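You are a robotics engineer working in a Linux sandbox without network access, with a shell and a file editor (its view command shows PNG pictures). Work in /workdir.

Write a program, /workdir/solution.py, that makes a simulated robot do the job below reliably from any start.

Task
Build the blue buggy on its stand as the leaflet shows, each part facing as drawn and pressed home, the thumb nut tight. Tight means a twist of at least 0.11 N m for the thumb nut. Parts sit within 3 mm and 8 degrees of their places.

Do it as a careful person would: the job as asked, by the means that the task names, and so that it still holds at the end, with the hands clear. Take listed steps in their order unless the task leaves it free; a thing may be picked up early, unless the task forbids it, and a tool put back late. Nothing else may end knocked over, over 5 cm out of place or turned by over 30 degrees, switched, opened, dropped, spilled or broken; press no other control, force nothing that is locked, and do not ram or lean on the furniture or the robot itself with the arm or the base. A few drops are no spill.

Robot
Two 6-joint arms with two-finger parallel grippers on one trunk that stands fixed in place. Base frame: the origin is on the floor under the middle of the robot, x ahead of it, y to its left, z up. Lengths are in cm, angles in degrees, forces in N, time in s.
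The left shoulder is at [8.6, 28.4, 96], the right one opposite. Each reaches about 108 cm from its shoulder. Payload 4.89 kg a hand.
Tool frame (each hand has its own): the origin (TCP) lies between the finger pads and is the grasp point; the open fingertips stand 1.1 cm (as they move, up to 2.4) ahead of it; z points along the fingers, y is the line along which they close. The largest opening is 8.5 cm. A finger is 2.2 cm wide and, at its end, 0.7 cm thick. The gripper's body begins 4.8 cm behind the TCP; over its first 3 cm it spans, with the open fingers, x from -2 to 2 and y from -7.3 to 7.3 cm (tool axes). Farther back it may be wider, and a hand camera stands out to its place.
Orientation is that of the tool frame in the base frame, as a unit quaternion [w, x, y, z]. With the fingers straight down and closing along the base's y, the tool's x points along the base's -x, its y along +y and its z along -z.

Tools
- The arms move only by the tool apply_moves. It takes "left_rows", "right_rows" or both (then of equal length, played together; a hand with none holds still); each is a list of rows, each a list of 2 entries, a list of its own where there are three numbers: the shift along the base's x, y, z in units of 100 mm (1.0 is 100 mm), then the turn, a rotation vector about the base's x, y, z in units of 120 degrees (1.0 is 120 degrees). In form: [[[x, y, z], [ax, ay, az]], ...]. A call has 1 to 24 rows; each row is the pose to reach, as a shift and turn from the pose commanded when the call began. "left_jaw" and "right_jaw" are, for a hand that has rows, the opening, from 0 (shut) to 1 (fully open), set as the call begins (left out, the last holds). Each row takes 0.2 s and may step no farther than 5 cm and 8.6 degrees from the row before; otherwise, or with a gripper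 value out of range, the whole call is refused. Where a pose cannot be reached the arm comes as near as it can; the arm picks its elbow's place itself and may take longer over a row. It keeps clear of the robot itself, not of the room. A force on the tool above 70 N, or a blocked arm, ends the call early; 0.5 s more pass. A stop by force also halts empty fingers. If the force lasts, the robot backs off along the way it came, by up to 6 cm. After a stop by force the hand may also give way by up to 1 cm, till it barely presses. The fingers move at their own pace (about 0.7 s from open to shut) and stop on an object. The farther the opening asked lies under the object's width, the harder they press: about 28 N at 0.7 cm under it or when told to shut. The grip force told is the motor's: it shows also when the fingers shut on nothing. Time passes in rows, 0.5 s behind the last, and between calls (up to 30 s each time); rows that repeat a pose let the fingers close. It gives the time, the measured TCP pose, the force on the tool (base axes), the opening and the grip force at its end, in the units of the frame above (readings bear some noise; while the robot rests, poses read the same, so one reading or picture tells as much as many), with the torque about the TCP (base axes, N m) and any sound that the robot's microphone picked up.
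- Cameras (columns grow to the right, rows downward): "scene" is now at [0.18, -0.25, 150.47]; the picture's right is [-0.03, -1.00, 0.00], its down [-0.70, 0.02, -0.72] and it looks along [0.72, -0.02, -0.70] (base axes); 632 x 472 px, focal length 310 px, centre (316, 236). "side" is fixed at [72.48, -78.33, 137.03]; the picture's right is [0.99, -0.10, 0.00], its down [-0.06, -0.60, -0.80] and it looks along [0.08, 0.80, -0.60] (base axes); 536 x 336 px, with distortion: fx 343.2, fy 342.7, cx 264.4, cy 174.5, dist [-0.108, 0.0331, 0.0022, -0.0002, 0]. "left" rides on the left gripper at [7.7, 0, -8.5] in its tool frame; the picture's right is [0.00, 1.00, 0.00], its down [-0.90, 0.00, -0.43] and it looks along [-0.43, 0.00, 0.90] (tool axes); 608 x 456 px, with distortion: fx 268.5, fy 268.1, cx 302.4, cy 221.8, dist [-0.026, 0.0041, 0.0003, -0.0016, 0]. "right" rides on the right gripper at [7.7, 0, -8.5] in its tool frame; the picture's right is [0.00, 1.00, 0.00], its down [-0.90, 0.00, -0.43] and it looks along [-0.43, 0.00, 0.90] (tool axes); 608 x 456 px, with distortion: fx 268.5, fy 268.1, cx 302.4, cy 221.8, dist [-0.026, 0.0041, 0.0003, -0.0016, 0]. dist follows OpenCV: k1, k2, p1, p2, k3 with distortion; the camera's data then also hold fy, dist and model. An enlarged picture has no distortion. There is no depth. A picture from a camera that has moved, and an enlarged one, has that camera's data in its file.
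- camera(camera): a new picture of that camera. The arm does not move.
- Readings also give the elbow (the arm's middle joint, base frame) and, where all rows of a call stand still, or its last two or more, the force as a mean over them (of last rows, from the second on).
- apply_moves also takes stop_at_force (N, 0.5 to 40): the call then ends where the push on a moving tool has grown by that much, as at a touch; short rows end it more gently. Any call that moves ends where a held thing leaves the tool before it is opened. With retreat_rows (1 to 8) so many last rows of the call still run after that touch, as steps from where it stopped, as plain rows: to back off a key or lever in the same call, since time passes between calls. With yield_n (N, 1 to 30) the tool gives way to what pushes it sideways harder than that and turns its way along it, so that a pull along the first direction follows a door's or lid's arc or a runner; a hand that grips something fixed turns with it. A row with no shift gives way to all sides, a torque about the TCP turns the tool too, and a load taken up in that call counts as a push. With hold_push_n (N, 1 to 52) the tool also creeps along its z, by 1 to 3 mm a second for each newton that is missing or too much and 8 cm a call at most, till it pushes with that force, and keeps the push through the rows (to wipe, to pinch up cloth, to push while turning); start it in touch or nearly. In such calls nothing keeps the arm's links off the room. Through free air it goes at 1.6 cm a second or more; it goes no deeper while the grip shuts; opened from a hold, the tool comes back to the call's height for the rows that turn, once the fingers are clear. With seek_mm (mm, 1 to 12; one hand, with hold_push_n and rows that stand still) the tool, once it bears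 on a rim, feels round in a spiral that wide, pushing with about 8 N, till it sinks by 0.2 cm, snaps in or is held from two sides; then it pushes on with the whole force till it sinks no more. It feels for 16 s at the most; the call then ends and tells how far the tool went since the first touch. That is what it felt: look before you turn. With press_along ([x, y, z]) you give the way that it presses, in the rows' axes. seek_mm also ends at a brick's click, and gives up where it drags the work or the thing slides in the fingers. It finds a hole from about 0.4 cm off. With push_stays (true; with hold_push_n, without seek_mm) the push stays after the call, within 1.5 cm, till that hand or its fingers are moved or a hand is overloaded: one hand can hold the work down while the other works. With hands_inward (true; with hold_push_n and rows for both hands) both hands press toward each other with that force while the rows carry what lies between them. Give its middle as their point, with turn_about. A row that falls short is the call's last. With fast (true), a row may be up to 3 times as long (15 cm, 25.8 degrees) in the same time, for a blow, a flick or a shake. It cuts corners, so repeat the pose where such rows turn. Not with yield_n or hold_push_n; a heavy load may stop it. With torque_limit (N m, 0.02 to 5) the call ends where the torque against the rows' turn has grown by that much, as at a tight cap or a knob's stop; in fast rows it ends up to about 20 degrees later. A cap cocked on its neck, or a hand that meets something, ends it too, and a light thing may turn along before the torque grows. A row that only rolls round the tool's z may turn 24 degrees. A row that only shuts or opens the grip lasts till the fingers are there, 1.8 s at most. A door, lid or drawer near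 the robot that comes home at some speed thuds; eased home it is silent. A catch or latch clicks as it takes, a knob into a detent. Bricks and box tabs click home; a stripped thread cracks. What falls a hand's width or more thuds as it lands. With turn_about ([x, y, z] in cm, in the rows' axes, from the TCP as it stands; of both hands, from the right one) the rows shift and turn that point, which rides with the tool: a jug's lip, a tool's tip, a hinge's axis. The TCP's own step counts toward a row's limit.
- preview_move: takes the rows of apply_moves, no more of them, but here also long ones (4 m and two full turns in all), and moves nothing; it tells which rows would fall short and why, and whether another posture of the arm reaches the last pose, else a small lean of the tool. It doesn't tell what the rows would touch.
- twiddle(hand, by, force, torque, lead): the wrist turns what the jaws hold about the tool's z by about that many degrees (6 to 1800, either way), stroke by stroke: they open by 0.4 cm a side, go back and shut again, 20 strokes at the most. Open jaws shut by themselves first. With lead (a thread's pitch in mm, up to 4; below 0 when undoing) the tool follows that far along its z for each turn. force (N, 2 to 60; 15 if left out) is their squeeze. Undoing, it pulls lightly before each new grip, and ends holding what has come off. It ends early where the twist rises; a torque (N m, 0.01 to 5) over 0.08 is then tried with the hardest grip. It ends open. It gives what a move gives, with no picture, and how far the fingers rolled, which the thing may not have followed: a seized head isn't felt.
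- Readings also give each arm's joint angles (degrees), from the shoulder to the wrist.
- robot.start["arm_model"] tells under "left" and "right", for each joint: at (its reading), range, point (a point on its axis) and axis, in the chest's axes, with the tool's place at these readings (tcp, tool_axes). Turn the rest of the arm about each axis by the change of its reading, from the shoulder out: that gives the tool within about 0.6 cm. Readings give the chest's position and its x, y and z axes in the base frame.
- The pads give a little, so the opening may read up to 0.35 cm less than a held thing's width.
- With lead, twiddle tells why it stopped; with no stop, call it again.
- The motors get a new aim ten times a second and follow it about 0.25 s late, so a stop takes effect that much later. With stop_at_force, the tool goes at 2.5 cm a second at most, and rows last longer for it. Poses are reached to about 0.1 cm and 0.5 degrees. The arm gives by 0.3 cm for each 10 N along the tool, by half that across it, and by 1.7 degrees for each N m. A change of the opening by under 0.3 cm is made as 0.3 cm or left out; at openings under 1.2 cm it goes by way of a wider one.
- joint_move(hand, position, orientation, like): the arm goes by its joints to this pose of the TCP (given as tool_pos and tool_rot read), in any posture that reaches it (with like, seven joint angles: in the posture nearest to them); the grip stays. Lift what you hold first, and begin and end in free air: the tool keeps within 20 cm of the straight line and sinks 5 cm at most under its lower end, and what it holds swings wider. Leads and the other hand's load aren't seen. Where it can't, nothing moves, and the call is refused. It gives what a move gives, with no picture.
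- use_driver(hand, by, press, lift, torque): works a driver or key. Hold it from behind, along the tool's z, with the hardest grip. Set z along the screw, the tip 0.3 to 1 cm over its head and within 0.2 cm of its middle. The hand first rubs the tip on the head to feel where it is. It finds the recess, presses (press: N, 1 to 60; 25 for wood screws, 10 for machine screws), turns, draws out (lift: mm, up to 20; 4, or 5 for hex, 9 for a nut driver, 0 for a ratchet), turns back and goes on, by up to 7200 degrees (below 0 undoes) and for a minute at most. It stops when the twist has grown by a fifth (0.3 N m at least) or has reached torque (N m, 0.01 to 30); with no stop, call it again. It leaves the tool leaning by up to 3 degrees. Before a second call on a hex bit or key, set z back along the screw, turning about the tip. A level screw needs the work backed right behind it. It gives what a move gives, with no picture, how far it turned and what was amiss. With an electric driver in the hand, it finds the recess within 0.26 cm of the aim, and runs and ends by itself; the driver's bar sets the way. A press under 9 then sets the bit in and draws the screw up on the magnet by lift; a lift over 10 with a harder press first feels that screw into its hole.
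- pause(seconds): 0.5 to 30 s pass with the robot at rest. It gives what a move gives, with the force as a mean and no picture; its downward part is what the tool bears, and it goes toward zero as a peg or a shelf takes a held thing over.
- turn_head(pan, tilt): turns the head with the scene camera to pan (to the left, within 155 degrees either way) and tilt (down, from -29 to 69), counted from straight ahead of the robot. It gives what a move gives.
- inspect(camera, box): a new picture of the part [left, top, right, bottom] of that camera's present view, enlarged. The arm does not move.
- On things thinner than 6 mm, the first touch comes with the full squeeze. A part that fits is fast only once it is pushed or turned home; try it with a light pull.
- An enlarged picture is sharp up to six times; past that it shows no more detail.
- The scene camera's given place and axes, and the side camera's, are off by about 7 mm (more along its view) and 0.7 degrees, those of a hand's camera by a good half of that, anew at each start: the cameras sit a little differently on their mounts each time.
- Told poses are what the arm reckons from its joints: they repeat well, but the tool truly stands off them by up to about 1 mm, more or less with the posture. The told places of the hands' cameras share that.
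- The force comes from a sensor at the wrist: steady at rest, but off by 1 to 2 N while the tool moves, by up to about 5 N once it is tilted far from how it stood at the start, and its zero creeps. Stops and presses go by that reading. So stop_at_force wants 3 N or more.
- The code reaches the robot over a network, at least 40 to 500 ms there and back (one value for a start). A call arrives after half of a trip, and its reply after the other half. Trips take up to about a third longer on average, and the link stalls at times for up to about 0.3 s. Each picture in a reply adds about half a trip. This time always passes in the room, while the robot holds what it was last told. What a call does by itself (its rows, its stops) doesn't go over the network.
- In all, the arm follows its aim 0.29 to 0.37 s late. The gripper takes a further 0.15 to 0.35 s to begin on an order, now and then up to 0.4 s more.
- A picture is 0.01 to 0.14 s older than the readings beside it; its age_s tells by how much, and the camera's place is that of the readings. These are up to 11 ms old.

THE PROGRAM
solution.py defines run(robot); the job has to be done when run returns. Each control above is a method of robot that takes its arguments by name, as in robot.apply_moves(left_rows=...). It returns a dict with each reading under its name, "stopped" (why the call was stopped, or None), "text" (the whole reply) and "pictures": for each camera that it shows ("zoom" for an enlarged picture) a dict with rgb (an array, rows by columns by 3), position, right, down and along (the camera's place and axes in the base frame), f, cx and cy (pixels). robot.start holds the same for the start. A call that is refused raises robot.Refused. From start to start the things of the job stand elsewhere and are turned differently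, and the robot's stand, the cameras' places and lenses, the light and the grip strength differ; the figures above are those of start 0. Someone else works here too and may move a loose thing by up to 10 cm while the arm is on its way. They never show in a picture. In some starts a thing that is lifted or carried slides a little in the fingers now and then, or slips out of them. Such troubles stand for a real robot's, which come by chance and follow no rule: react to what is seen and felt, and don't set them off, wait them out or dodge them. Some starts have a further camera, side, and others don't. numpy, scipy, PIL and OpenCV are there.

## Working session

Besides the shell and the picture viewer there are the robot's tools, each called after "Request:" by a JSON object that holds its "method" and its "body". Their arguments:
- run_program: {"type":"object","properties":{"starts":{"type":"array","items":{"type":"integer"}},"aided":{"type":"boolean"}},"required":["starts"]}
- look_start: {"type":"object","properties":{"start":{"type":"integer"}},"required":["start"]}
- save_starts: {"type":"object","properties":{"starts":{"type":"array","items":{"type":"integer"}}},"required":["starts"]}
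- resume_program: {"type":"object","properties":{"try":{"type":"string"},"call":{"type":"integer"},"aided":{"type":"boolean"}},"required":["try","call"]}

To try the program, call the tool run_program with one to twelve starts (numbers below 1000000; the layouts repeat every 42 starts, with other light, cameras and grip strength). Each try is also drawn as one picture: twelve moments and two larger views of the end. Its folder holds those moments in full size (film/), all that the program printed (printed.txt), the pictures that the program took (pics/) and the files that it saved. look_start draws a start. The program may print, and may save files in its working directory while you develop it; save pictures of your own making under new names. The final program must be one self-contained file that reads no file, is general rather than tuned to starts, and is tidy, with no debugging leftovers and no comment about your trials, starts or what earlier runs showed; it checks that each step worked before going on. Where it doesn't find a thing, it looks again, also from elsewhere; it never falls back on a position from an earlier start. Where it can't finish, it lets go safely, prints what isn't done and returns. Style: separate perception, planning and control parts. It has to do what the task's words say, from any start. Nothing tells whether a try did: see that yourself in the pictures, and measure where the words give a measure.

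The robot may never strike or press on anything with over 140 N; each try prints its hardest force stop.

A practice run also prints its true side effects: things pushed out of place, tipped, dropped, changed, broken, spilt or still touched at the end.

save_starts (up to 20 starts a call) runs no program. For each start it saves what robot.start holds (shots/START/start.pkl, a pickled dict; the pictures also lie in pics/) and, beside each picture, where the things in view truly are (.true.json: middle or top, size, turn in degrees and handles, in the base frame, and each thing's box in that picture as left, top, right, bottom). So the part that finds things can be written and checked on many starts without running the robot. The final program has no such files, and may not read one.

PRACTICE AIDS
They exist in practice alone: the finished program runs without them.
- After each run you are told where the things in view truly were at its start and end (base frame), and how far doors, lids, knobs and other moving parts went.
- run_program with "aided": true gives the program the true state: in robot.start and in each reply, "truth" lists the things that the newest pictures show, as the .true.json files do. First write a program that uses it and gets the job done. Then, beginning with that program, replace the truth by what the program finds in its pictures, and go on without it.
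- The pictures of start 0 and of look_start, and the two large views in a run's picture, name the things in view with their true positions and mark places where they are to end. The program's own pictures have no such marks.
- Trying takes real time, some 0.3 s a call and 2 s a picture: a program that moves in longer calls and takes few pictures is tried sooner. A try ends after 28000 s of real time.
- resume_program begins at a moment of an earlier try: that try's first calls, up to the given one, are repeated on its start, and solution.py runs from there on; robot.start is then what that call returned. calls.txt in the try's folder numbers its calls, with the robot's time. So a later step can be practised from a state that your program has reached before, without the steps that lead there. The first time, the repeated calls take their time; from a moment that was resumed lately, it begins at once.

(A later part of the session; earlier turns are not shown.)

```bash
cd /workdir; cat src/24_world.py
```

```text
@dataclass(eq=False)
class Thing:
    """Something on the table, and its pose if that is known.

    A part is fast once it has snapped in or is tight, and fitted once it has been checked.
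    It's unread while its mark hasn't been seen.
    """
    shape: Shape
    pose: np.ndarray = None
    slot: Slot = None
    doubtful: bool = False
    unread: bool = False
    fast: bool = False
    fitted: bool = False
    regrasps: int = 0

    @property
    def kind(self):
        return self.slot.kind

    @property
    def middle(self):
        return apply(self.pose, self.shape.middle)

    @property
    def mark_spots(self):
        """Points on a part's mark, and where they would lie after a half turn."""
        return apply(self.pose @ pose(rot=turn(Z, [0, 180])),
                     self.kind.mark + grid((-0.25, 0, 0.25), (-0.12, 0, 0.12), [0]))


class World:
    """What is believed about the table and the things on it."""

    USUAL_TABLE_HEIGHT = 74.0

    def __init__(self):
        self.chassis, self.stand = Thing(CHASSIS), Thing(STAND)
        self.cards = {side: Thing(shape) for side, shape in CARDS.items()}
        self.parts = [Thing(slot.kind.shape, slot=slot) for slot in SLOTS]
        self.level = self.USUAL_TABLE_HEIGHT
        self.edge = None
        self.bare_places = np.zeros((0, 2))

    def things(self, *but):
        """The shapes and poses of all that has been found."""
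        return [(thing.shape, thing.pose)
                for thing in (self.chassis, self.stand, *self.cards.values(), *self.parts)
                if thing.pose is not None and thing not in but]

    def goal(self, part):
        return self.chassis.pose @ part.slot.place

    def way_in(self, part):
        return self.chassis.pose[:3, :3] @ part.slot.way

    def set_up(self, chassis):
        """Takes the chassis, level on its stand, as the measure of the table's height."""
        self.chassis.pose = self.stand.pose = chassis
        self.level = chassis[2, 3] - STAND_HEIGHT

    def move_chassis(self, where):
        """Moves the buggy and its stand over the table."""
        where = levelled(shifted(where, Z * (self.chassis.pose - where)[2, 3]))
        change = where @ inverse(self.chassis.pose)
        for thing in (self.chassis, self.stand, *(part for part in self.parts if part.fitted)):
            thing.pose = change @ thing.pose

    def floor_under(self, point):
        """The height of the table, card or chassis plate at a place."""
        if np.all(abs(apply(inverse(self.chassis.pose), point)[:2]) < (10, 5)):
            return self.level + STAND_HEIGHT
        on_card = any(np.all(abs(apply(inverse(card.pose), point)[:2]) < (11.5, 10))
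                      for card in self.cards.values() if card.pose is not None)
        return self.level + CARD_THICKNESS * on_card

    def floors_near(self, point):
        """The heights at which a thing near a place may rest."""
        highest = max(self.floor_under(point + 2 * shift) for shift in (X, Y, -X, -Y)) - self.level
        return self.level + np.arange(0, min(3.2 * highest + 0.4, STAND_HEIGHT + 4.5), 0.3)

    def resting_places(self):
        """Points on the bare table and on the cards."""
        on_card = grid(np.arange(-8, 9), np.arange(-7, 8), [CARD_THICKNESS])
        return np.concatenate([np.insert(self.bare_places, 2, self.level, axis=1),
                               *(apply(card.pose, on_card) for card in self.cards.values())])

    def within_work_area(self, points):
        across = points[..., :2] - self.chassis.pose[:2, 3]
        return (points[..., 0] > self.edge) & (across[..., 0] < 30) & (abs(across[..., 1]) < 56)


def blobs(strength, width, count):
    """The pixels where a map, blurred to this width, peaks highest."""
    smooth = cv2.GaussianBlur(strength, (0, 0), width)
    peaks = np.argwhere((smooth == ndimage.maximum_filter(smooth, int(3 * width))) & (smooth > 0.04))
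    return peaks[np.argsort(-smooth[tuple(peaks.T)])[:count], ::-1]


def unexplained(view, paint, things):
    """The chance of a paint at each pixel, save where known things show that paint."""
    chance = paint_chances(view, cv2.GaussianBlur(view.rgb, (0, 0), 0.8))[..., PAINTS.index(paint)]
    chance = np.ascontiguousarray(chance)
    for shape, where in [*things, *view.blockers]:
        for solid in shape.solids:
            if paint == solid.paint or paint == 'white' and solid.paint == 'silver':
                corners = apply(where, solid.corners)
                hull = cv2.convexHull(view.project(corners).clip(-4000, 4000).astype(np.int32))
                border = 2 * (solid.rounding + 0.15) * view.scale(corners.mean(0))
                cv2.fillConvexPoly(chance, hull, 0)
                cv2.polylines(chance, [hull], True, 0, int(np.clip(border, 1, 60)))
    return chance


def spot_chassis(view, level):
    """Places in a wide picture where a blue plate may lie."""
    places = grid(np.arange(45, 115, 1.0), np.arange(-60, 60, 1.0), [level + STAND_HEIGHT])
    pixels = view.project(places).reshape(70, 120, 2)
    blue = paint_chances(view, view.sample(pixels))[..., PAINTS.index('blue')]
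    plate = cv2.blur(blue, (9, 17)) - cv2.blur(blue, (21, 31))
    return [places[row * 120 + column] for column, row in blobs(plate, 2, 4)]


def find_chassis(view, near, reach):
    """The best fit of the bare chassis with the top of its plate near a point."""
    floors = near[2] - 0.3 + np.linspace(-0.7, 0.7, 7) * min(reach, 3)
    best = finder(CHASSIS).lying([view], near + Z * CHASSIS.middle[2], reach,
                                 turn(Z, np.arange(-12, 13, 2)), floors, 4)
    for shares in ((-0.04, -0.02, 0, 0.02, 0.04), (-0.01, 0, 0.01)):
        starts = [shifted(levelled(best.pose), share * (best.pose[:3, 3] - view.eye))
                  for share in shares]
        best = max(best, *(judge([view], CHASSIS, start, 0.3) for start in starts),
                   key=lambda fit: fit.edges)
    return best


def sight_chassis(views, near):
    """The views in which the bare chassis is clearly made out, each with its own fit."""
    fits = [find_chassis(view, near, 3) for view in views]
    near = max(fits, key=lambda fit: fit.edges).pose[:3, 3]
    fits = [fit if fit.edges > 0.65 else find_chassis(view, near, 0.8)
            for view, fit in zip(views, fits)]
    return [(view, fit) for view, fit in zip(views, fits) if fit.edges > 0.55]


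def track_chassis(views, world, reach):
    """The fit of the chassis, with the parts on it, within reach of where it's believed to be."""
    believed = world.chassis.pose

    def fit(where):
        change = where @ inverse(believed)
        others = [(part.shape, change @ part.pose if part.fitted else part.pose)
                  for part in world.parts if part.pose is not None]
        return judge(views, CHASSIS, where, 0.3, belief(where, 0.5, 1), others, 1200)

    best = fit(believed)
    if best.edges < 0.55:
        rotations = turn(Z, np.arange(-3 * reach, 3 * reach + 1, 2)) @ believed[:3, :3]
        found = finder(CHASSIS).lying(views, world.chassis.middle, reach, rotations,
                                      believed[2, 3] + np.array([-0.3, 0.1]), 4)
        best = max(best, fit(best.pose), fit(found.pose), key=lambda f: f.evidence)
    return best


def calibrate(sightings, chassis):
    """Solves for the cameras' errors and the chassis' pose, from its fits in many views."""
    cameras = list({view.camera: None for view, _ in sightings})
    floor = np.diag([0.03 ** 2] * 3 + [0.002 ** 2] * 3)
    rows = [(view, inverse(view.pose) @ fit.pose, np.linalg.inv(np.linalg.cholesky(
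        np.linalg.inv(fit.information + 1e-3 * np.eye(6)) + floor))) for view, fit in sightings]

    def misfits(twists):
        where, *errors = twists.reshape(-1, 6)
        out = [(errors / np.array([0.5] * 3 + [0.009] * 3)).ravel()]
        for view, local, weight in rows:
            seen = view.told @ twisted(np.eye(4), errors[cameras.index(view.camera)]) @ local
            out.append(weight @ twist_between(twisted(chassis, where), seen))
        return np.concatenate(out)

    solved = least_squares(misfits, np.zeros(6 + 6 * len(cameras)), loss='soft_l1', f_scale=2)
    where, *errors = solved.x.reshape(-1, 6)
    for camera, error in zip(cameras, errors):
        camera.error = twisted(np.eye(4), error)
    return twisted(chassis, where)


def find_table_edge(view, world):
    """The x of the table's front edge: the first line across the picture before the stand."""
    x, y = world.chassis.pose[:2, 3]
    xs, ys = np.arange(x - 13, x - 23, -0.1), np.arange(y - 16, y + 16, 0.5)
    pixels = view.project(grid(ys, xs, [world.level])[:, [1, 0, 2]])
    colours = np.log(view.sample(pixels.reshape(len(ys), -1, 2)) + 10)
    steps = norm(np.median(ndimage.gaussian_filter1d(colours, 1.5, axis=1, order=1), axis=0))
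    return xs[np.argmax(steps > 0.3 * steps.max())]


def find_bare_places(views, world):
    """Places near the front edge around which the pictures show nothing but table."""
    xs, ys = world.edge + np.arange(0.6, 22, 0.25), world.chassis.pose[1, 3] + np.arange(-50, 50, 0.25)
    places, bare = grid(xs, ys, [world.level]), np.zeros((len(xs), len(ys)), bool)
    for view in views:
        colours = view.sample(view.project(places).reshape(*bare.shape, 2))
        features = colour_features(cv2.blur(colours, (3, 3)) / view.camera.white)
        plain = (norm(features[..., :2]) < 0.05) & (features[..., 2] > -0.7)
        bare |= plain & view.shows(places).reshape(bare.shape)
    roomy = ndimage.distance_transform_edt(np.pad(bare, 1))[1:-1, 1:-1] * 0.25 > 3
    return places.reshape(*bare.shape, 3)[::4, ::4, :2][roomy[::4, ::4]]


def find_card(view, side, world):
    """The best fit of the parts card that lies to one side of the chassis."""
    shape, near = CARDS[side], world.chassis.pose[:3, 3] + SIDES[side] * 21 * Y
    others = world.things(world.cards[side], *world.parts)
    return finder(shape).lying([view], np.r_[near[:2], world.level + shape.middle[2]], 9,
                               turn(Z, np.arange(-24, 25, 2)), [world.level], 3, others)


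def fit_card(views, card, world):
    """Refines a card's pose; it lies flat on the table."""
    flat = levelled(shifted(card.pose, Z * (world.level - card.pose[2, 3])))
    return judge(views, card.shape, flat, 0.3, belief(flat, (1, 1, 0.02), (0.05, 0.05, 3)),
                 world.things(card))


def overlaps(shape, where, things):
    """Whether a fair share of the shape would lie inside other things."""
    points = apply(where, 0.8 * shape.skin_points[:80] + 0.2 * shape.middle)
    return any((other.depths(apply(inverse(there), points)).max(1) > 0.05).mean() > 0.15
               for other, there in things
               if norm(apply(there, other.middle) - where[:3, 3]) < other.radius + shape.radius)


def find_loose(views, part, world):
    """Fits of a part at the places where its key paint shows and no known thing explains it."""
    others, shape, fits = world.things(part), part.shape, []
    rotations = np.concatenate([any_rotation()[::2], spins(part.kind.rests, 10)])
    for view in views:
        scale = view.scale(view.on_level(view.size / 2, world.level))
        chance = unexplained(view, part.kind.key_paint, others)
        places = view.on_level(grid(*map(np.arange, chance.shape))[:, ::-1], world.level + 1)
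        chance *= world.within_work_area(places).reshape(chance.shape)
        labels, _ = ndimage.label(chance > 0.5)
        vast = np.bincount(labels.ravel()) > 12 * (shape.radius * scale) ** 2
        chance[ndimage.binary_dilation(vast[labels] & (labels > 0), iterations=4)] = 0
        for pixel in blobs(chance, 0.3 * shape.radius * scale, 3):
            floor = world.floor_under(view.on_level(pixel, world.level + STAND_HEIGHT + 1))
            if floor < world.level + STAND_HEIGHT:
                floor = world.floor_under(view.on_level(pixel, world.level + 1))
            fits.append(finder(shape).lying([view], view.on_level(pixel, floor + 1),
                                            0.6 + 0.4 * shape.radius, rotations, [floor], 6, others))
    distinct = []
    for fit in sorted(fits, key=lambda fit: -fit.score):
        if fit.score > 0.6 and not overlaps(shape, fit.pose, others) and \
                all(apart(fit.pose, other.pose)[0] > 2.5 for other in distinct):
            distinct.append(fit)
    return distinct


def find_near(views, part, world):
    """The best fit of a part, in any posture, near where it's believed to be."""
    others, middle = world.things(part), part.middle
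    believed = judge(views, part.shape, part.pose, 0.3, None, others)
    searched = finder(part.shape).lying(views, middle, 1.8, any_rotation(),
                                        world.floors_near(middle), 14, others)
    return searched if searched.score > believed.score + 0.03 else believed


def read_mark(views, part, world):
    """Gives a marked part the half turn that it may need; tells whether its mark shows."""
    if part.kind.mark is None:
        return True
    spots, lead = part.mark_spots, 0.0
    for view in views:
        seen = np.array([view.shows(spot, world.things(part)) for spot in spots])
        if unit(view.eye - part.middle) @ part.pose[:3, 2] > 0.25 and seen.sum(1).min() > 2:
            colours = colour_features(view.sample(view.project(spots)) / view.camera.white)
            orange = np.average(colours @ turn(Z, PAINT_COLOURS['orange'][0]) @ X, 1, seen)
            lead = max(lead, orange[0] - orange[1], key=abs)
    if lead < -0.1:
        part.pose = part.pose @ pose(rot=turn(Z, 180))
    return abs(lead) > 0.1


def find_in_hand(view, part, tool, grip, others):
    """The fit of a held part, which the pads keep square to them but may let sink and turn."""
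    def fit(where, degrees):
        prior = belief(where, (0.12, 0.1, 0.12), (1.2, degrees, 1.2), tool[:3, :3])
        return judge([view], part.shape, where, 0.2, prior, others)

    pads, held = tool @ pose(1.5 * Z), tool @ grip
    rivals = [fit(shifted(held, -sunk * way_out(tool)), 2) for sunk in np.arange(0.2, 1.5, 0.2)]
    rivals += [fit(pads @ pose(rot=turn(Y, degrees)) @ inverse(pads) @ held, 6)
               for degrees in (-40, -25, -12, 12, 25, 40)]
    kept, slid = fit(held, 1.2), max(rivals, key=lambda f: f.evidence)
    return slid if slid.evidence > kept.evidence + 0.05 else kept


def misfit(part, chassis, where):
    """How far a part stands short of its place, how far aside, and by what angle it's turned."""
    place = part.slot.place
    local = part.kind.nearest_twin(inverse(chassis) @ where, place)
    offset = apply(place, part.shape.middle) - apply(local, part.shape.middle)
    return offset @ part.slot.way, norm(np.cross(offset, part.slot.way)), apart(local, place)[1]
```

```bash
cd /workdir; cat src/40_control.py; cat src/50_scout.py
```

```text
# ======================================================================================
# Control
# ======================================================================================

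class Setback(Exception):
    """A step didn't go as planned."""


class Lost(Setback):
    """A search found nothing."""


class Link:
    """The robot's controls, its newest readings, and how many snaps it has heard."""

    def __init__(self, robot):
        self.robot, self.readings, self.snaps = robot, dict(robot.start), 0

    def call(self, control, **arguments):
        try:
            reply = getattr(self.robot, control)(**arguments)
        except self.robot.Refused as refusal:
            raise Setback(f'{control} was refused: {refusal}') from refusal
        self.readings.update(reply)
        self.snaps += any(sound in str(reply.get('heard')) for sound in ('snap', 'click'))
        return reply

    def enlarge(self, name, box):
        return self.call('inspect', camera=name, box=box)['pictures']['zoom']


class Head:
    """The scene camera."""

    def __init__(self, link):
        self.link, self.camera = link, Camera(link.readings['pictures']['scene'])
        self.told = None

    def face(self, pan, tilt):
        """Turns the head and takes in all that it sees."""
        self.link.call('turn_head', pan=pan, tilt=tilt)
        view = View(self.link.call('camera', camera='scene')['pictures']['scene'], self.camera)
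        self.told = view.told
        return view

    def look(self, point, half):
        box = self.camera.box_around(self.told, point, half)
        return View(self.link.enlarge('scene', box), self.camera)


class Hand:
    """One arm with its gripper and camera.

    Its pose is where the tool is measured to be; its aim is where it was last told to be.
    """

    GIVE = 0.045

    def __init__(self, link, side):
        start = link.readings
        chest = pose(start['chest position'], squared(start['chest axes']))
        self.link, self.side = link, side
        self.arm = Kinematics(start['arm_model'][side], chest)
        self.camera = Camera(start['pictures'][side])
        self.pose = self.aim = self._told_pose()
        self.mount = inverse(self.pose) @ told_pose(start['pictures'][side])
        self.parking = pose((52, 47 * SIDES[side], 106), DOWN)
        self.load = self.grip = None

    def _told_pose(self):
        w, *vector = self.link.readings[f'{self.side}_tool_rot']
        return pose(self.link.readings[f'{self.side}_tool_pos'],
                    Rotation.from_quat([*vector, w]).as_matrix())

    @property
    def gap(self):
        return float(np.clip(self.link.readings[f'{self.side}_finger_gap'], 0, FULL_OPENING))

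    @property
    def force(self):
        return np.array(self.link.readings[f'{self.side}_ft_force'])

    def short_of(self, goal, way):
        return (goal - self.pose)[:3, 3] @ way

    def rows(self, poses):
        twists = [twist_between(self.aim, p) for p in poses]
        return {f'{self.side}_rows': [[list(t[:3] / 10), list(np.degrees(t[3:]) / 120)]
                                      for t in twists]}

    def arrive(self, path, stopped):
        """Takes in the readings after a move; a stop leaves the aim at the tool, or beside it."""
        self.pose = self._told_pose()
        if not stopped:
            self.aim = path[-1]
        elif "row's line" in stopped:
            way = unit((path[-1] - path[0])[:3, 3])
            self.aim = shifted(path[-1], -way * self.short_of(path[-1], way))
        else:
            self.aim = self.pose

    def _play(self, poses, gap=None, **options):
        if gap is not None:
            options[f'{self.side}_jaw'] = float(min(gap / FULL_OPENING, 1))
        reply = self.link.call('apply_moves', **self.rows(poses), **options)
        self.arrive([self.aim, *poses], reply['stopped'])
        return reply

    def follow(self, path, gap=None, **options):
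        """Moves through free air."""
        while path:
            near = list(itertools.takewhile(lambda p: apart(self.aim, p)[1] < 90, path[:24]))
            reply = self._play(near, gap, **options)
            distance, degrees = apart(self.pose, near[-1])
            if reply['stopped'] or distance > 0.8 or degrees > 2:
                raise Setback(f'the {self.side} arm fell short ({reply["stopped"]})')
            miss = twist_between(self.aim, self.pose)
            self.aim = twisted(self.aim, miss * (0.8 if distance > 0.2 else 0.3))
            path, gap = path[len(near):], None

    def glide(self, goal):
        self.follow(straight_path(self.aim, goal, 0.8))

    def feel(self, goal, force=5, step=0.4):
        """Moves slowly, till it meets something; gives the distance that is left."""
        path = straight_path(self.aim, goal, step)
        while path:
            if self._play(path[:24], stop_at_force=force)['stopped']:
                break
            path = path[24:]
        return apart(self.pose, goal)[0]

    def push(self, way, distance, force):
        """Moves straight on from where the tool stands, till it's held up by the force."""
        self.feel(shifted(pose(self.pose[:3, 3], self.aim[:3, :3]), distance * way), force, 0.12)

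    def set_gap(self, gap):
        self._play([self.aim], gap)

    def seek(self, way, width):
        """Feels round for an opening, in a spiral some mm wide, with a light push."""
        before = self.force
        reply = self._play([self.aim] * 2, hold_push_n=8, press_along=list(way), seek_mm=width)
        if not reply['stopped']:
            self.aim = shifted(self.pose, self.GIVE * (before - self.force))

    def screw(self, degrees, pitch, torque):
        """Turns what the fingers stand round; gives whether the twist rose to the torque."""
        reply = self.link.call('twiddle', hand=self.side, by=degrees, force=20, torque=torque,
                               lead=pitch)
        self.pose = self.aim = self._told_pose()
        return 'torque asked' in str(reply['stopped'])

    def look(self, point, half):
        box = self.camera.box_around(self.pose @ self.mount, point, half)
        view = View(self.link.enlarge(self.side, box), self.camera)
        self.pose = view.told @ inverse(self.mount)
        view.blockers.append((gripper_shape(round(self.gap, 1)), self.pose))
        return view

    def outline(self, gap):
        """Points on the hand, at its present opening and at another, and on its load."""
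        points = [all_gripper_points(self.gap), all_gripper_points(self.gap if gap is None else gap)]
        if self.load:
            points.append(apply(self.grip, self.load.shape.skin_points[:300]))
        return np.concatenate(points)


class Arms:
    """Moves the two hands about, one at a time, with the other one parked."""

    def __init__(self, link, world):
        self.link, self.world = link, world
        self.hands = {side: Hand(link, side) for side in SIDES}

    def park(self, hand):
        if apart(hand.pose, hand.parking)[0] < 1:
            return
        if self.world.edge is None:
            hand.follow(thinned(hand.arm, next(crossings(hand.arm, hand.aim, hand.parking))))
        else:
            self.join(hand, hand.parking, None if hand.load else FULL_OPENING)

    def park_both(self):
        for hand in self.hands.values():
            self.park(hand)

    def press(self, pushes, force):
        """Drives hands on, each along a way and by some play, till the force is reached; eases off."""
        paths = {}
        for hand, way, play in pushes:
            start = pose(hand.pose[:3, 3], hand.aim[:3, :3])
            reach = play + 0.3 + 1.3 * hand.GIVE * force
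            paths[hand] = [shifted(start, way * gone) for gone in np.linspace(0, reach, 24)]
        if not self._play_together(paths, stop_at_force=force):
            self._play_together({hand: [hand.pose] for hand in paths})

    def _play_together(self, paths, **options):
        for hand, path in paths.items():
            options.update(hand.rows(path))
        stopped = self.link.call('apply_moves', **options)['stopped']
        for hand, path in paths.items():
            hand.arrive(path, stopped)
        return stopped

    def other(self, hand):
        return next(other for other in self.hands.values() if other is not hand)

    def travel(self, hand, goal, gap=None):
        self.park(self.other(hand))
        self.join(hand, goal, gap)

    def join(self, hand, goal, gap=None):
        """Moves a hand on its own side of the buggy, leaving the other one where it is."""
        legs = plan_route(hand.arm, Relief(self.world, hand.load), hand.aim, goal, hand.outline(gap))
        if legs is None:
            raise Setback(f'the {hand.side} arm has no way to go')
        lift, crossing, descent = legs
        hand.follow(lift)
        hand.follow(crossing, gap)
        if gap is not None and abs(hand.gap - gap) > 0.35:
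            hand.set_gap(gap)
        hand.follow(descent, stop_at_force=10)


# ======================================================================================
# The job
# ======================================================================================

class Scout:
    """Takes the cameras round to find the chassis, the cards and the parts."""

    HEAD_ANGLES = ((0, 42), (20, 42), (-20, 42), (0, 55), (0, 30))
    CALIBRATION_OUTLOOKS = ((100, 15), (30, 35), (10, 0), (-50, 20))

    def __init__(self, link, world, arms):
        self.world, self.arms, self.head = world, arms, Head(link)

    def survey(self):
        world = self.world
        self.arms.park_both()
        front, fit = self._spot_chassis()
        world.set_up(levelled(fit.pose))
        world.edge = find_table_edge(front, world)
        sightings = [(front, fit)]
        for hand in self.arms.hands.values():
            sightings += self._calibration_round(hand)
        world.set_up(levelled(calibrate(sightings, world.chassis.pose)))
        world.edge = find_table_edge(front, world)
        overview = self._overlook()
        world.bare_places = find_bare_places(overview, world)
        for side, view in zip(SIDES, overview[:2]):
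            overview += self._find_card(side, view)
        for side in reversed(SIDES):
            parts = [part for part in world.parts if part.slot.side == side]
            for part in sorted(parts, key=lambda p: (p.slot.holder is None, -p.shape.radius)):
                self.locate(part, overview)

    def _spot_chassis(self):
        for angles in self.HEAD_ANGLES:
            wide = self.head.face(*angles)
            ahead = np.array([80, 0, self.world.level])
            learn_white([self.head.look(ahead, 30)])
            for near in spot_chassis(wide, self.world.level):
                view = self.head.look(near - 2 * Z, 22)
                fit = find_chassis(view, near, 4)
                if fit.good:
                    return view, fit
        raise Setback("the chassis isn't to be seen")

    def _calibration_round(self, hand):
        """Fits of the chassis in views from several sides."""
        target, views = apply(self.world.chassis.pose, -X), []
        for heading, lean in self.CALIBRATION_OUTLOOKS:
            tool = sighting_poses(hand.mount, target, 28, outlook(-SIDES[hand.side] * heading, lean))
            if np.isfinite(hand.arm.strain(hand.arm.solve(tool[None]))[0]):
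                self.arms.travel(hand, tool, FULL_OPENING)
                views.append(hand.look(target, 11))
        learn_white(views)
        sightings = sight_chassis(views, self.world.chassis.pose[:3, 3])
        if len(sightings) < 2:
            raise Setback(f"the {hand.side} camera doesn't make out the chassis")
        return sightings

    def _overlook(self):
        """The scene camera's views of the table to the right and to the left of the stand."""
        self.arms.park_both()
        middle = self.world.chassis.pose[:3, 3] - 3 * Z
        return [self.head.look(middle + 23 * sign * Y, 27) for sign in SIDES.values()]

    def _find_card(self, side, overview):
        """Finds a card and the holders on it; gives the hand camera's views of it."""
        world, card = self.world, self.world.cards[side]
        card.pose = find_card(overview, side, world).pose
        views = self.look_round(self.arms.hands[side], card, 2, 34, 17)
        fit = fit_card(views, card, world)
        if not fit.good:
            fit = max((find_card(view, side, world) for view in views), key=lambda f: f.score)
            card.pose = fit.pose
            fit = fit_card(views, card, world)
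        card.pose = fit.pose
        for part in world.parts:
            if part.slot.side == side and part.slot.holder is not None:
                part.pose = card.pose @ part.slot.holder
        return views

    def nearest_hand(self, point):
        """The hand on that side of the robot; near the middle, the one that is already out."""
        return max(self.arms.hands.values(), key=lambda hand: SIDES[hand.side] * point[1] +
                   24 * (apart(hand.pose, hand.parking)[0] > 1))

    def look_round(self, hand, thing, count, distance, half, earlier=()):
        """Pictures of a thing from several sides."""
        lookouts = Lookouts(hand.arm, hand.mount, Relief(self.world), thing,
                            self.world.things(thing), distance)
        if not len(lookouts.tools):
            raise Setback(f"the {hand.side} camera can't be brought there")
        views = list(earlier)
        for _ in range(count):
            tool = lookouts.best(hand.pose, [view.eye for view in views])
            self.arms.travel(hand, tool, FULL_OPENING)
            views.append(hand.look(thing.middle, half))
        return views

    def look_closely(self, part):
        """Measures a part's pose, if it lies about where it's believed to."""
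        hand, half = self.nearest_hand(part.middle), max(part.shape.radius + 2, 4.5)
        views, part.unread = [], False
        for count in (2, 1):
            views = self.look_round(hand, part, count, 23, half, views)
            fit = find_near(views, part, self.world)
            part.pose = fit.pose
            part.unread = not read_mark(views, part, self.world)
            if fit.score < 0.75 or fit.good and (not part.unread or part.pose[2, 2] < -0.5):
                break
        if not fit.good or overlaps(part.shape, fit.pose, self.world.things(part)):
            part.pose = None
        return part.pose is not None

    def _sweep(self, side):
        """A hand camera's views of the table and the chassis on its side."""
        hand, views = self.arms.hands[side], []
        for x, y, heading in ((-8, 8, 60), (8, 8, 60), (12, 26, 20), (-8, 30, 0)):
            target = apply(self.world.chassis.pose, (x, SIDES[side] * y, -3))
            tool = sighting_poses(hand.mount, target, 33, outlook(-SIDES[side] * heading, 5))
            if np.isfinite(hand.arm.strain(hand.arm.solve(tool[None]))[0]):
                self.arms.travel(hand, tool, FULL_OPENING)
                views.append(hand.look(target, 18))
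        return views

    def _look_about(self, where):
        """Wide views of the place where a part was last known to be."""
        spot = Thing(NUT.shape, where)
        return self.look_round(self.nearest_hand(spot.middle), spot, 2, 33, 16)

    def locate(self, part, overview=()):
        """Finds a loose part: where it's believed to be, else wherever its like shows."""
        last, side, tried = part.pose, part.slot.side, []
        if last is not None and self.look_closely(part):
            return
        other = next(s for s in SIDES if s != side)
        for take_views in (lambda: overview, lambda: () if last is None else self._look_about(last),
                           self._overlook, partial(self._sweep, side), partial(self._sweep, other)):
            fits = find_loose(take_views(), part, self.world)
            fits.sort(key=lambda fit: -fit.score - 0.5 * (
                SIDES[side] * (fit.pose[1, 3] - self.world.chassis.pose[1, 3]) > 0))
            for fit in [f for f in fits if all(apart(f.pose, t)[0] > 1.5 for t in tried)][:3]:
                tried.append(fit.pose)
                part.pose = fit.pose
                if self.look_closely(part):
                    return
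        raise Lost(f"the {part.slot.name} isn't to be found")

    def locate_chassis(self):
        chassis = self.world.chassis
        for hand in self.arms.hands.values():
            fit = track_chassis(self.look_round(hand, chassis, 2, 32, 18), self.world, 11)
            if fit.edges > 0.45:
                self.world.move_chassis(fit.pose)
                chassis.doubtful = False
                return
        raise Lost("the chassis isn't to be found")

    def inspect(self, part):
        """Measures how a part that has been put into its slot sits there."""
        world = self.world
        views = self.look_round(self.nearest_hand(part.middle), part, 2, 23, part.shape.radius + 4)
        chassis = track_chassis(views, world, 2.5)
        if chassis.edges < 0.45:
            world.chassis.doubtful = True
            raise Setback("the chassis isn't where it was")
        goal = chassis.pose @ part.slot.place
        distance, degrees = apart(goal, world.goal(part))
        if distance > 0.25 or degrees > 1.5:
            world.move_chassis(chassis.pose)
        fit = max((judge(views, part.shape, start, 0.3, belief(start, 0.5, 8), world.things(part))
                   for start in (part.pose, part.kind.nearest_twin(goal, part.pose))),
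                  key=lambda fit: fit.evidence)
        if not fit.confirmed:
            raise Setback("it doesn't show in its place")
        part.pose = fit.pose
        read_mark(views, part, world)
        return misfit(part, chassis.pose, part.pose)
```

```bash
cd /workdir; cat src/52_build.py; cat src/34_routes.py
```

```text
class Carrier:
    """Takes parts up, watches how they sit in the fingers, and lays them down."""

    def __init__(self, world, arms, planner):
        self.world, self.arms, self.planner = world, arms, planner
        self.taken_from = None

    def pick(self, part):
        """Gives the hand that holds the part."""
        pick = self.planner.pick(part)
        if pick is None:
            self.nudge(part)
            raise Setback("the fingers can't get at it")
        hand, part.pose = self.arms.hands[pick.side], pick.twin
        tool = part.pose @ pick.hold.poses
        out = way_out(tool)
        self.arms.travel(hand, shifted(tool, CLEARANCE * out), pick.opening)
        view = hand.look(part.middle, part.shape.radius + 1.5)
        fit = judge([view], part.shape, part.pose, 0.3, belief(part.pose, 0.1, 2),
                    self.world.things(part))
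        if not fit.confirmed:
            raise Setback("it isn't where it was")
        part.pose, tool = fit.pose, fit.pose @ pick.hold.poses
        self.planner.failures.append(tool)
        hand.glide(shifted(tool, 2.4 * out))
        if hand.feel(tool) > 0.2:
            raise Setback('the fingers met something on their way down')
        hand.set_gap(0)
        if not -0.45 < hand.gap - pick.hold.widths < 0.25:
            hand.set_gap(pick.opening)
            raise Setback('the fingers shut on something of another width')
        hand.load, hand.grip, self.taken_from = part, inverse(pick.hold.poses), tool
        hand.glide(shifted(tool, CLEARANCE * out))
        self.see_load(hand)
        self.planner.failures.pop()
        return hand

    def nudge(self, part):
        """Pushes a part away from what it lies against, if there is a way to."""
        plan = self.planner.nudge(part)
        if plan is not None:
            side, tool, stroke = plan
            hand = self.arms.hands[side]
            self.planner.failures.append(tool)
            self.arms.travel(hand, shifted(tool, CLEARANCE * Z), 0)
            if hand.feel(tool) < 0.2:
                left = hand.feel(shifted(tool, stroke), 4, 0.25)
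                part.pose = shifted(part.pose, unit(stroke) * max(NUDGE - left, 0))
                hand.glide(shifted(hand.pose, -0.2 * unit(stroke)))
            self.lift_off(hand)

    def see_load(self, hand, view=None):
        """Measures how the part sits in the fingers; gives whether it has sunk in them."""
        part = hand.load
        part.pose = hand.pose @ hand.grip
        view = view or hand.look(part.middle, part.shape.radius + 1.5)
        fit = find_in_hand(view, part, hand.pose, hand.grip, self.world.things(part))
        if fit.edges < 0.5 or hand.gap < 0.5:
            raise Setback("it doesn't show in the fingers")
        shift = apply(fit.pose, part.shape.middle) - part.middle
        turned = apart(part.pose, part.kind.nearest_twin(fit.pose, part.pose))[1] > 6
        hand.grip, part.pose = inverse(hand.pose) @ fit.pose, fit.pose
        if turned or norm(np.cross(shift, way_out(hand.pose))) > 0.3:
            raise Setback('it has shifted in the fingers')
        return norm(shift) > 0.25

    def carry(self, hand):
        """Brings the held part before its next place; gives its pose there, and if that's its slot."""
        part = hand.load
        for _ in range(5):
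            place = self.planner.place(hand.side, part, hand.grip, hand.gap)
            if place is None:
                break
            where, in_slot = place
            back = -self.world.way_in(part) * part.slot.hover if in_slot else 2 * Z
            self.arms.travel(hand, shifted(where, back) @ inverse(hand.grip))
            if not self.see_load(hand):
                return place
        self.planner.failures.append(self.taken_from)
        raise Setback('it sits badly in the fingers')

    def lay_down(self, hand, where):
        tool = where @ inverse(hand.grip)
        hand.glide(shifted(tool, Z))
        hand.feel(tool, 3, 0.15)
        hand.load.regrasps += 1
        self.planner.failures.append(tool)
        self.release(hand)

    def release(self, hand):
        part, hand.load = hand.load, None
        part.pose = hand.pose @ hand.grip
        hand.set_gap(hand.gap + 2 * SWEEP + 0.2)
        self.lift_off(hand)

    def lift_off(self, hand):
        hand.glide(shifted(hand.pose, CLEARANCE * way_out(hand.pose)))

    def put_back(self, hand):
        """Returns what a hand holds to where it was taken from; notes where a lost part fell."""
        part = hand.load
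        hand.set_gap(0)
        if hand.gap < 0.5:
            hand.load, part.pose = None, hand.pose @ hand.grip
            drop = part.middle[2] - self.world.floor_under(part.middle) - 1
            part.pose = shifted(part.pose, -drop * Z)
            return
        self.arms.travel(hand, shifted(self.taken_from, CLEARANCE * way_out(self.taken_from)))
        hand.feel(self.taken_from, 3, 0.2)
        self.release(hand)


class Fitter:
    """Puts held parts into their slots, drives them home and checks them."""

    SEATING_FORCE, SNAP_FORCES = 10, (12, 16, 20, 25, 32)
    NUT_TORQUE = 0.17

    def __init__(self, link, world, arms, planner, scout, carrier):
        self.link, self.world, self.arms = link, world, arms
        self.planner, self.scout, self.carrier = planner, scout, carrier
        self.backing = None

    def insert(self, hand, where):
        """Feels the held part into its slot, drives it home and lets go of it."""
        part, slot = hand.load, hand.load.slot
        place, snaps = inverse(self.world.chassis.pose) @ where, self.link.snaps
        if slot.sideways:
            self._back_up(hand, part)
        for width in (2, 3, 4, 5):
            chassis = self._line_up(hand, place)
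            way, home = self.world.way_in(part), chassis @ place @ inverse(hand.grip)
            if self._enter(hand, home, way, width):
                if slot.pitch:
                    hand.load, part.pose = None, hand.pose @ hand.grip
                    return self._tighten(hand, part)
                self._drive(hand, part, home, snaps)
                if part.fast and slot.snaps or self._has_entered(hand, chassis):
                    return self.carrier.release(hand)
            hand.glide(shifted(hand.pose, -way * (slot.hover - hand.short_of(home, way))))
        self.planner.failures.append(home)
        raise Setback("it doesn't go in")

    def _enter(self, hand, home, way, width):
        """Feels the held part into the mouth of its slot; gives whether it has gone in."""
        slot = hand.load.slot
        hand.glide(shifted(home, -way * (slot.depth + slot.lead_in + 0.3)))
        hand.feel(home, 4, 0.12)
        print(slot.name, 'left', hand.short_of(home, way))
        if hand.short_of(home, way) > min(slot.bite + 0.15, slot.mouth):
            hand.push(way, hand.short_of(home, way) + 0.2, 8)
            print(slot.name, 'left after push', hand.short_of(home, way))
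        if hand.short_of(home, way) > slot.mouth:
            hand.seek(way, width)
            print(slot.name, 'left after seek', hand.short_of(home, way))
        return hand.short_of(home, way) < max(slot.bite + 0.25, slot.mouth)

    def _line_up(self, hand, place):
        """Measures the held part and the chassis in one picture; gives the chassis' pose."""
        part, world = hand.load, self.world
        for _ in range(3):
            view = hand.look(apply(world.chassis.pose @ place, part.shape.middle),
                             part.shape.radius + 3.5)
            self.carrier.see_load(hand, view)
            chassis = judge([view], CHASSIS, world.chassis.pose, 0.3,
                            belief(world.chassis.pose, 0.15, 0.3), world.things(world.chassis), 1200)
            if chassis.edges < 0.42 and chassis.seen > 40:
                world.chassis.doubtful = True
                raise Setback("the chassis isn't where it was")
            hover = shifted(chassis.pose @ place, -world.way_in(part) * part.slot.hover)
            if apart(part.pose, hover)[0] < 0.3 and apart(part.pose, hover)[1] < 3:
                break
            hand.glide(hover @ inverse(hand.grip))
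        return chassis.pose

    def _has_entered(self, hand, chassis):
        part = hand.load
        view = hand.look(apply(hand.pose @ hand.grip, part.shape.middle), part.shape.radius + 2)
        fit = find_in_hand(view, part, hand.pose, hand.grip, self.world.things(part))
        if fit.confirmed:
            hand.grip = inverse(hand.pose) @ fit.pose
        return misfit(part, chassis, hand.pose @ hand.grip)[0] < part.slot.mouth + 0.05

    def _drive(self, hand, part, home, snaps):
        """Presses a part home, harder and harder till a snap is heard, if it's one that snaps."""
        way = self.world.way_in(part)
        for force in self.SNAP_FORCES if part.slot.snaps else [self.SEATING_FORCE]:
            pushes = [(hand, way, max(hand.short_of(home, way), 0))]
            self.arms.press(pushes + [(self.backing, -way, 0)] if self.backing else pushes, force)
            part.fast = self.link.snaps > snaps or not part.slot.snaps
            print(part.slot.name, 'force', force, part.fast, 'left', hand.short_of(home, way))
            if part.fast:
                return

    def _tighten(self, hand, part):
        """Screws on the nut that the fingers stand round."""
        for _ in range(6):
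            part.fast = hand.screw(1800, part.slot.pitch, self.NUT_TORQUE)
            if part.fast:
                break
        self.carrier.lift_off(hand)

    def _back_up(self, hand, part):
        """Sets the other hand's fingertips against the far end of the axle that takes a push."""
        way, hub = self.world.way_in(part), self.world.goal(part)[:3, 3]
        on_axle = [p for p in self.world.parts if p.fitted and p.kind in (MOTOR, WHEEL)]
        far = max(on_axle, key=lambda p: (p.pose[:3, 3] - hub) @ way)
        helper = self.arms.other(hand)
        plan = self.planner.touch(far, np.zeros(3), -way, [helper.side])
        if plan is None:
            raise Setback("the other hand can't back it up")
        self.arms.join(helper, shifted(plan[1], 1.5 * way), 0)
        self.backing = helper
        helper.feel(shifted(plan[1], -0.1 * way), 3, 0.1)

    def withdraw(self):
        """Takes a backing hand off the buggy."""
        if self.backing:
            helper, self.backing = self.backing, None
            helper.glide(shifted(helper.pose, 2 * SIDES[helper.side] * self.world.chassis.pose[:3, 1]))
            self.arms.park(helper)

    def check(self, part):
        """Looks whether a part is home; where it's nearly so, drives it on and looks again."""
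        for tries_left in (2, 1, 0):
            self.withdraw()
            short, aside, degrees = self.scout.inspect(part)
            if aside > 0.4 or short > part.slot.depth + 0.3:
                raise Setback("it isn't in its place")
            if short < 0.17 and degrees < 5 and part.fast or \
                    not tries_left and np.hypot(short, aside) < 0.25 and degrees < 7:
                part.fitted = True
                return
            if tries_left:
                (self._retighten if part.slot.pitch else self._press)(part)
        raise Setback("it doesn't go home")

    def _press(self, part):
        """Presses on a part with the shut fingertips."""
        way, snaps = self.world.way_in(part), self.link.snaps
        sides = [part.slot.side] if part.slot.sideways else list(SIDES)
        was_fast = part.fast
        for point in part.kind.press_points:
            plan = self.planner.touch(part, np.array(point), way, sides)
            if plan is not None:
                hand, tool = self.arms.hands[plan[0]], plan[1]
                self.arms.travel(hand, shifted(tool, -1.2 * way), 0)
                if part.slot.sideways:
                    self._back_up(hand, part)
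                hand.feel(shifted(tool, 0.3 * way), 4, 0.15)
                self._drive(hand, part, shifted(tool, part.slot.bite * way), snaps)
                hand.glide(shifted(tool, -1.2 * way))
        part.fast |= was_fast

    def _retighten(self, part):
        side, tool, opening = self.planner.regrip(part)
        hand = self.arms.hands[side]
        self.arms.travel(hand, shifted(tool, 2 * Z), opening)
        if hand.feel(tool) > 0.2:
            raise Setback('the fingers met something on their way down')
        self._tighten(hand, part)


class Builder:
    """Puts the parts on, one after the other."""

    MOST_STAGES, MOST_SETBACKS = 20, 9

    def __init__(self, robot):
        link, self.world = Link(robot), World()
        self.arms = Arms(link, self.world)
        planner = GraspPlanner(self.world, {side: h.arm for side, h in self.arms.hands.items()})
        self.scout = Scout(link, self.world, self.arms)
        self.carrier = Carrier(self.world, self.arms, planner)
        self.fitter = Fitter(link, self.world, self.arms, planner, self.scout, self.carrier)

    def install(self, part):
        setbacks = 0
        for _ in range(self.MOST_STAGES):
            try:
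                self.let_go()
                self._advance(part)
            except Setback as setback:
                print(f'{part.slot.name}: {setback}')
                setbacks += 3 if isinstance(setback, Lost) else 1
            if part.fitted:
                return
            if setbacks >= self.MOST_SETBACKS:
                break
            part.doubtful = True
        raise Setback(f"the {part.slot.name} couldn't be put on")

    def _advance(self, part):
        """Takes the part one stage on: to a rest on the table, or into its slot."""
        if self.world.chassis.doubtful:
            self.scout.locate_chassis()
        if part.doubtful:
            self.scout.locate(part)
        short, aside, degrees = misfit(part, self.world.chassis.pose, part.pose)
        part.fast &= np.hypot(short, aside) < 1.5
        if not part.fast and (short > part.slot.depth - 0.1 or aside > 0.4 or degrees > 15):
            hand = self.carrier.pick(part)
            where, in_slot = self.carrier.carry(hand)
            if not in_slot:
                return self.carrier.lay_down(hand, where)
            self.fitter.insert(hand, where)
        self.fitter.check(part)

    def let_go(self):
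        """Takes the hands off the buggy, and has them lay down what they hold."""
        self.fitter.withdraw()
        for hand in self.arms.hands.values():
            if hand.load:
                self.carrier.put_back(hand)


def run(robot):
    builder = Builder(robot)
    try:
        builder.scout.survey()
        for part in builder.world.parts:
            builder.install(part)
    except Setback as setback:
        print(f'Stopped: {setback}.')
    for step in (builder.let_go, builder.arms.park_both):
        try:
            step()
        except Setback as setback:
            print(f'While clearing the hands: {setback}.')
    missing = [part.slot.name for part in builder.world.parts if not part.fitted]
    print(f"Not done: {', '.join(missing)}." if missing else 'The buggy is built.')


ROW_STEP, ROW_TURN = 4.0, 7.5


def straight_path(start, goal, step=ROW_STEP):
    """Poses from start (left out) to goal, no more than a step and a row's turn apart."""
    distance, degrees = apart(start, goal)
    count = int(np.ceil(max(distance / step, degrees / ROW_TURN) - 0.002))
    return [twisted(start, twist_between(start, goal) * (k + 1) / count) for k in range(count)]


def crossings(arm, start, goal):
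    """Paths that turn the tool as the joints like to: along a straight line, and along an arc."""
    ends = arm.solve(np.array([start, goal]))
    if not np.isnan(ends).any():
        count = int(max(abs(ends[1] - ends[0]).sum(), apart(start, goal)[0])) + 2
        arc = arm.forward(np.linspace(*ends, count))[0]
        yield pose(np.linspace(start[:3, 3], goal[:3, 3], count), arc[:, :3, :3])
        yield arc


def thinned(arm, path):
    """As few of a fine path's poses as keep the steps within a row's limits."""
    joints, kept = arm.solve(path), [0]
    for k in range(2, len(path)):
        distance, degrees = apart(path[kept[-1]], path[k])
        if distance > ROW_STEP or degrees > ROW_TURN or abs(joints[k] - joints[kept[-1]]).max() > 10:
            kept.append(k - 1)
    return [*path[kept[1:]], path[-1]]


def lifts(arm, relief, tool, heights):
    """The tool's pose lifted to each height, or as near to it as the arm goes."""
    poses = shifted(tool, np.fmax(heights - tool[2, 3], 0)[:, None] * Z)
    joints = arm.solve(poses)
    able = np.logical_and.accumulate((joints[:, 2] > 10) & relief.admits(arm, joints))
    return poses[np.minimum(np.arange(len(poses)), max(able.sum() - 1, 0))]


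def plan_route(arm, relief, start, goal, points):
    """A lift, a crossing and a descent that carry the points over everything; or None."""
    heights = min(start[2, 3], goal[2, 3]) + np.arange(0, 32, 1.0)
    for up, over in zip(lifts(arm, relief, start, heights), lifts(arm, relief, goal, heights)):
        for path in crossings(arm, up, over):
            joints = arm.solve(path)
            if not np.isnan(joints).any() and abs(np.diff(joints, axis=0)).max() < 8 and \
                    relief.admits(arm, joints).all() and np.all(relief.room(path, points, 4) == 5):
                return straight_path(start, up), thinned(arm, path), straight_path(over, goal, 1)
    return None


def sighting_poses(mount, target, distance, rots):
    """The tool's poses, at these rotations, with the camera aimed at the target from a distance."""
    return pose(target - rots @ (mount[:3, 2] * distance + mount[:3, 3]), rots)


def outlook(headings, tilts):
    """The tool's rotation when tilted forward from upright and then turned to a heading."""
    return turn(Z, headings) @ turn(Y, -np.asarray(tilts)) @ DOWN


class Lookouts:
    """The poses from which one hand's camera can see a thing, and how good they are."""

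    def __init__(self, arm, mount, relief, thing, others, distance):
        rots = outlook(*grid(np.arange(-180, 180, 15), (-4, 10, 24)).T)
        tools = np.concatenate([sighting_poses(mount, thing.middle, distance + more, rots)
                                for more in (0, 5)])
        joints = arm.solve(tools)
        costs = arm.strain(joints) + np.repeat([0, 0.7], len(rots)) + abs(tilt(tools) - 10) / 40
        clear = relief.room(shifted(tools, -2 * Z), all_gripper_points(FULL_OPENING), 4) == 5
        able = np.isfinite(costs) & clear & relief.admits(arm, joints)
        self.arm, self.tools, self.joints, self.costs = arm, tools[able], joints[able], costs[able]
        self.target, self.eyes = thing.middle, (self.tools @ mount)[:, :3, 3]
        points = apply(thing.pose, 0.9 * thing.shape.skin_points[:24] + 0.1 * thing.shape.middle)
        if thing.unread:
            points = np.concatenate(thing.mark_spots)
            self.costs += 20 * np.fmax(0.5 - unit(self.eyes - self.target) @ thing.pose[:3, 2], 0)
        self.costs += [8 * (1 - in_sight(points, eye, others).mean()) for eye in self.eyes]

    def best(self, here, earlier_eyes):
        """A pose near the present one, with a line of sight unlike the earlier ones."""
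        sights = unit(self.eyes - self.target)
        costs = self.costs + np.nan_to_num(abs(self.joints - self.arm.solve(here[None])).sum(1)) / 200
        for eye in earlier_eyes:
            costs += 8 * np.fmax(1 - angle(sights, eye - self.target) / 50, 0)
        return self.tools[costs.argmin()]
```

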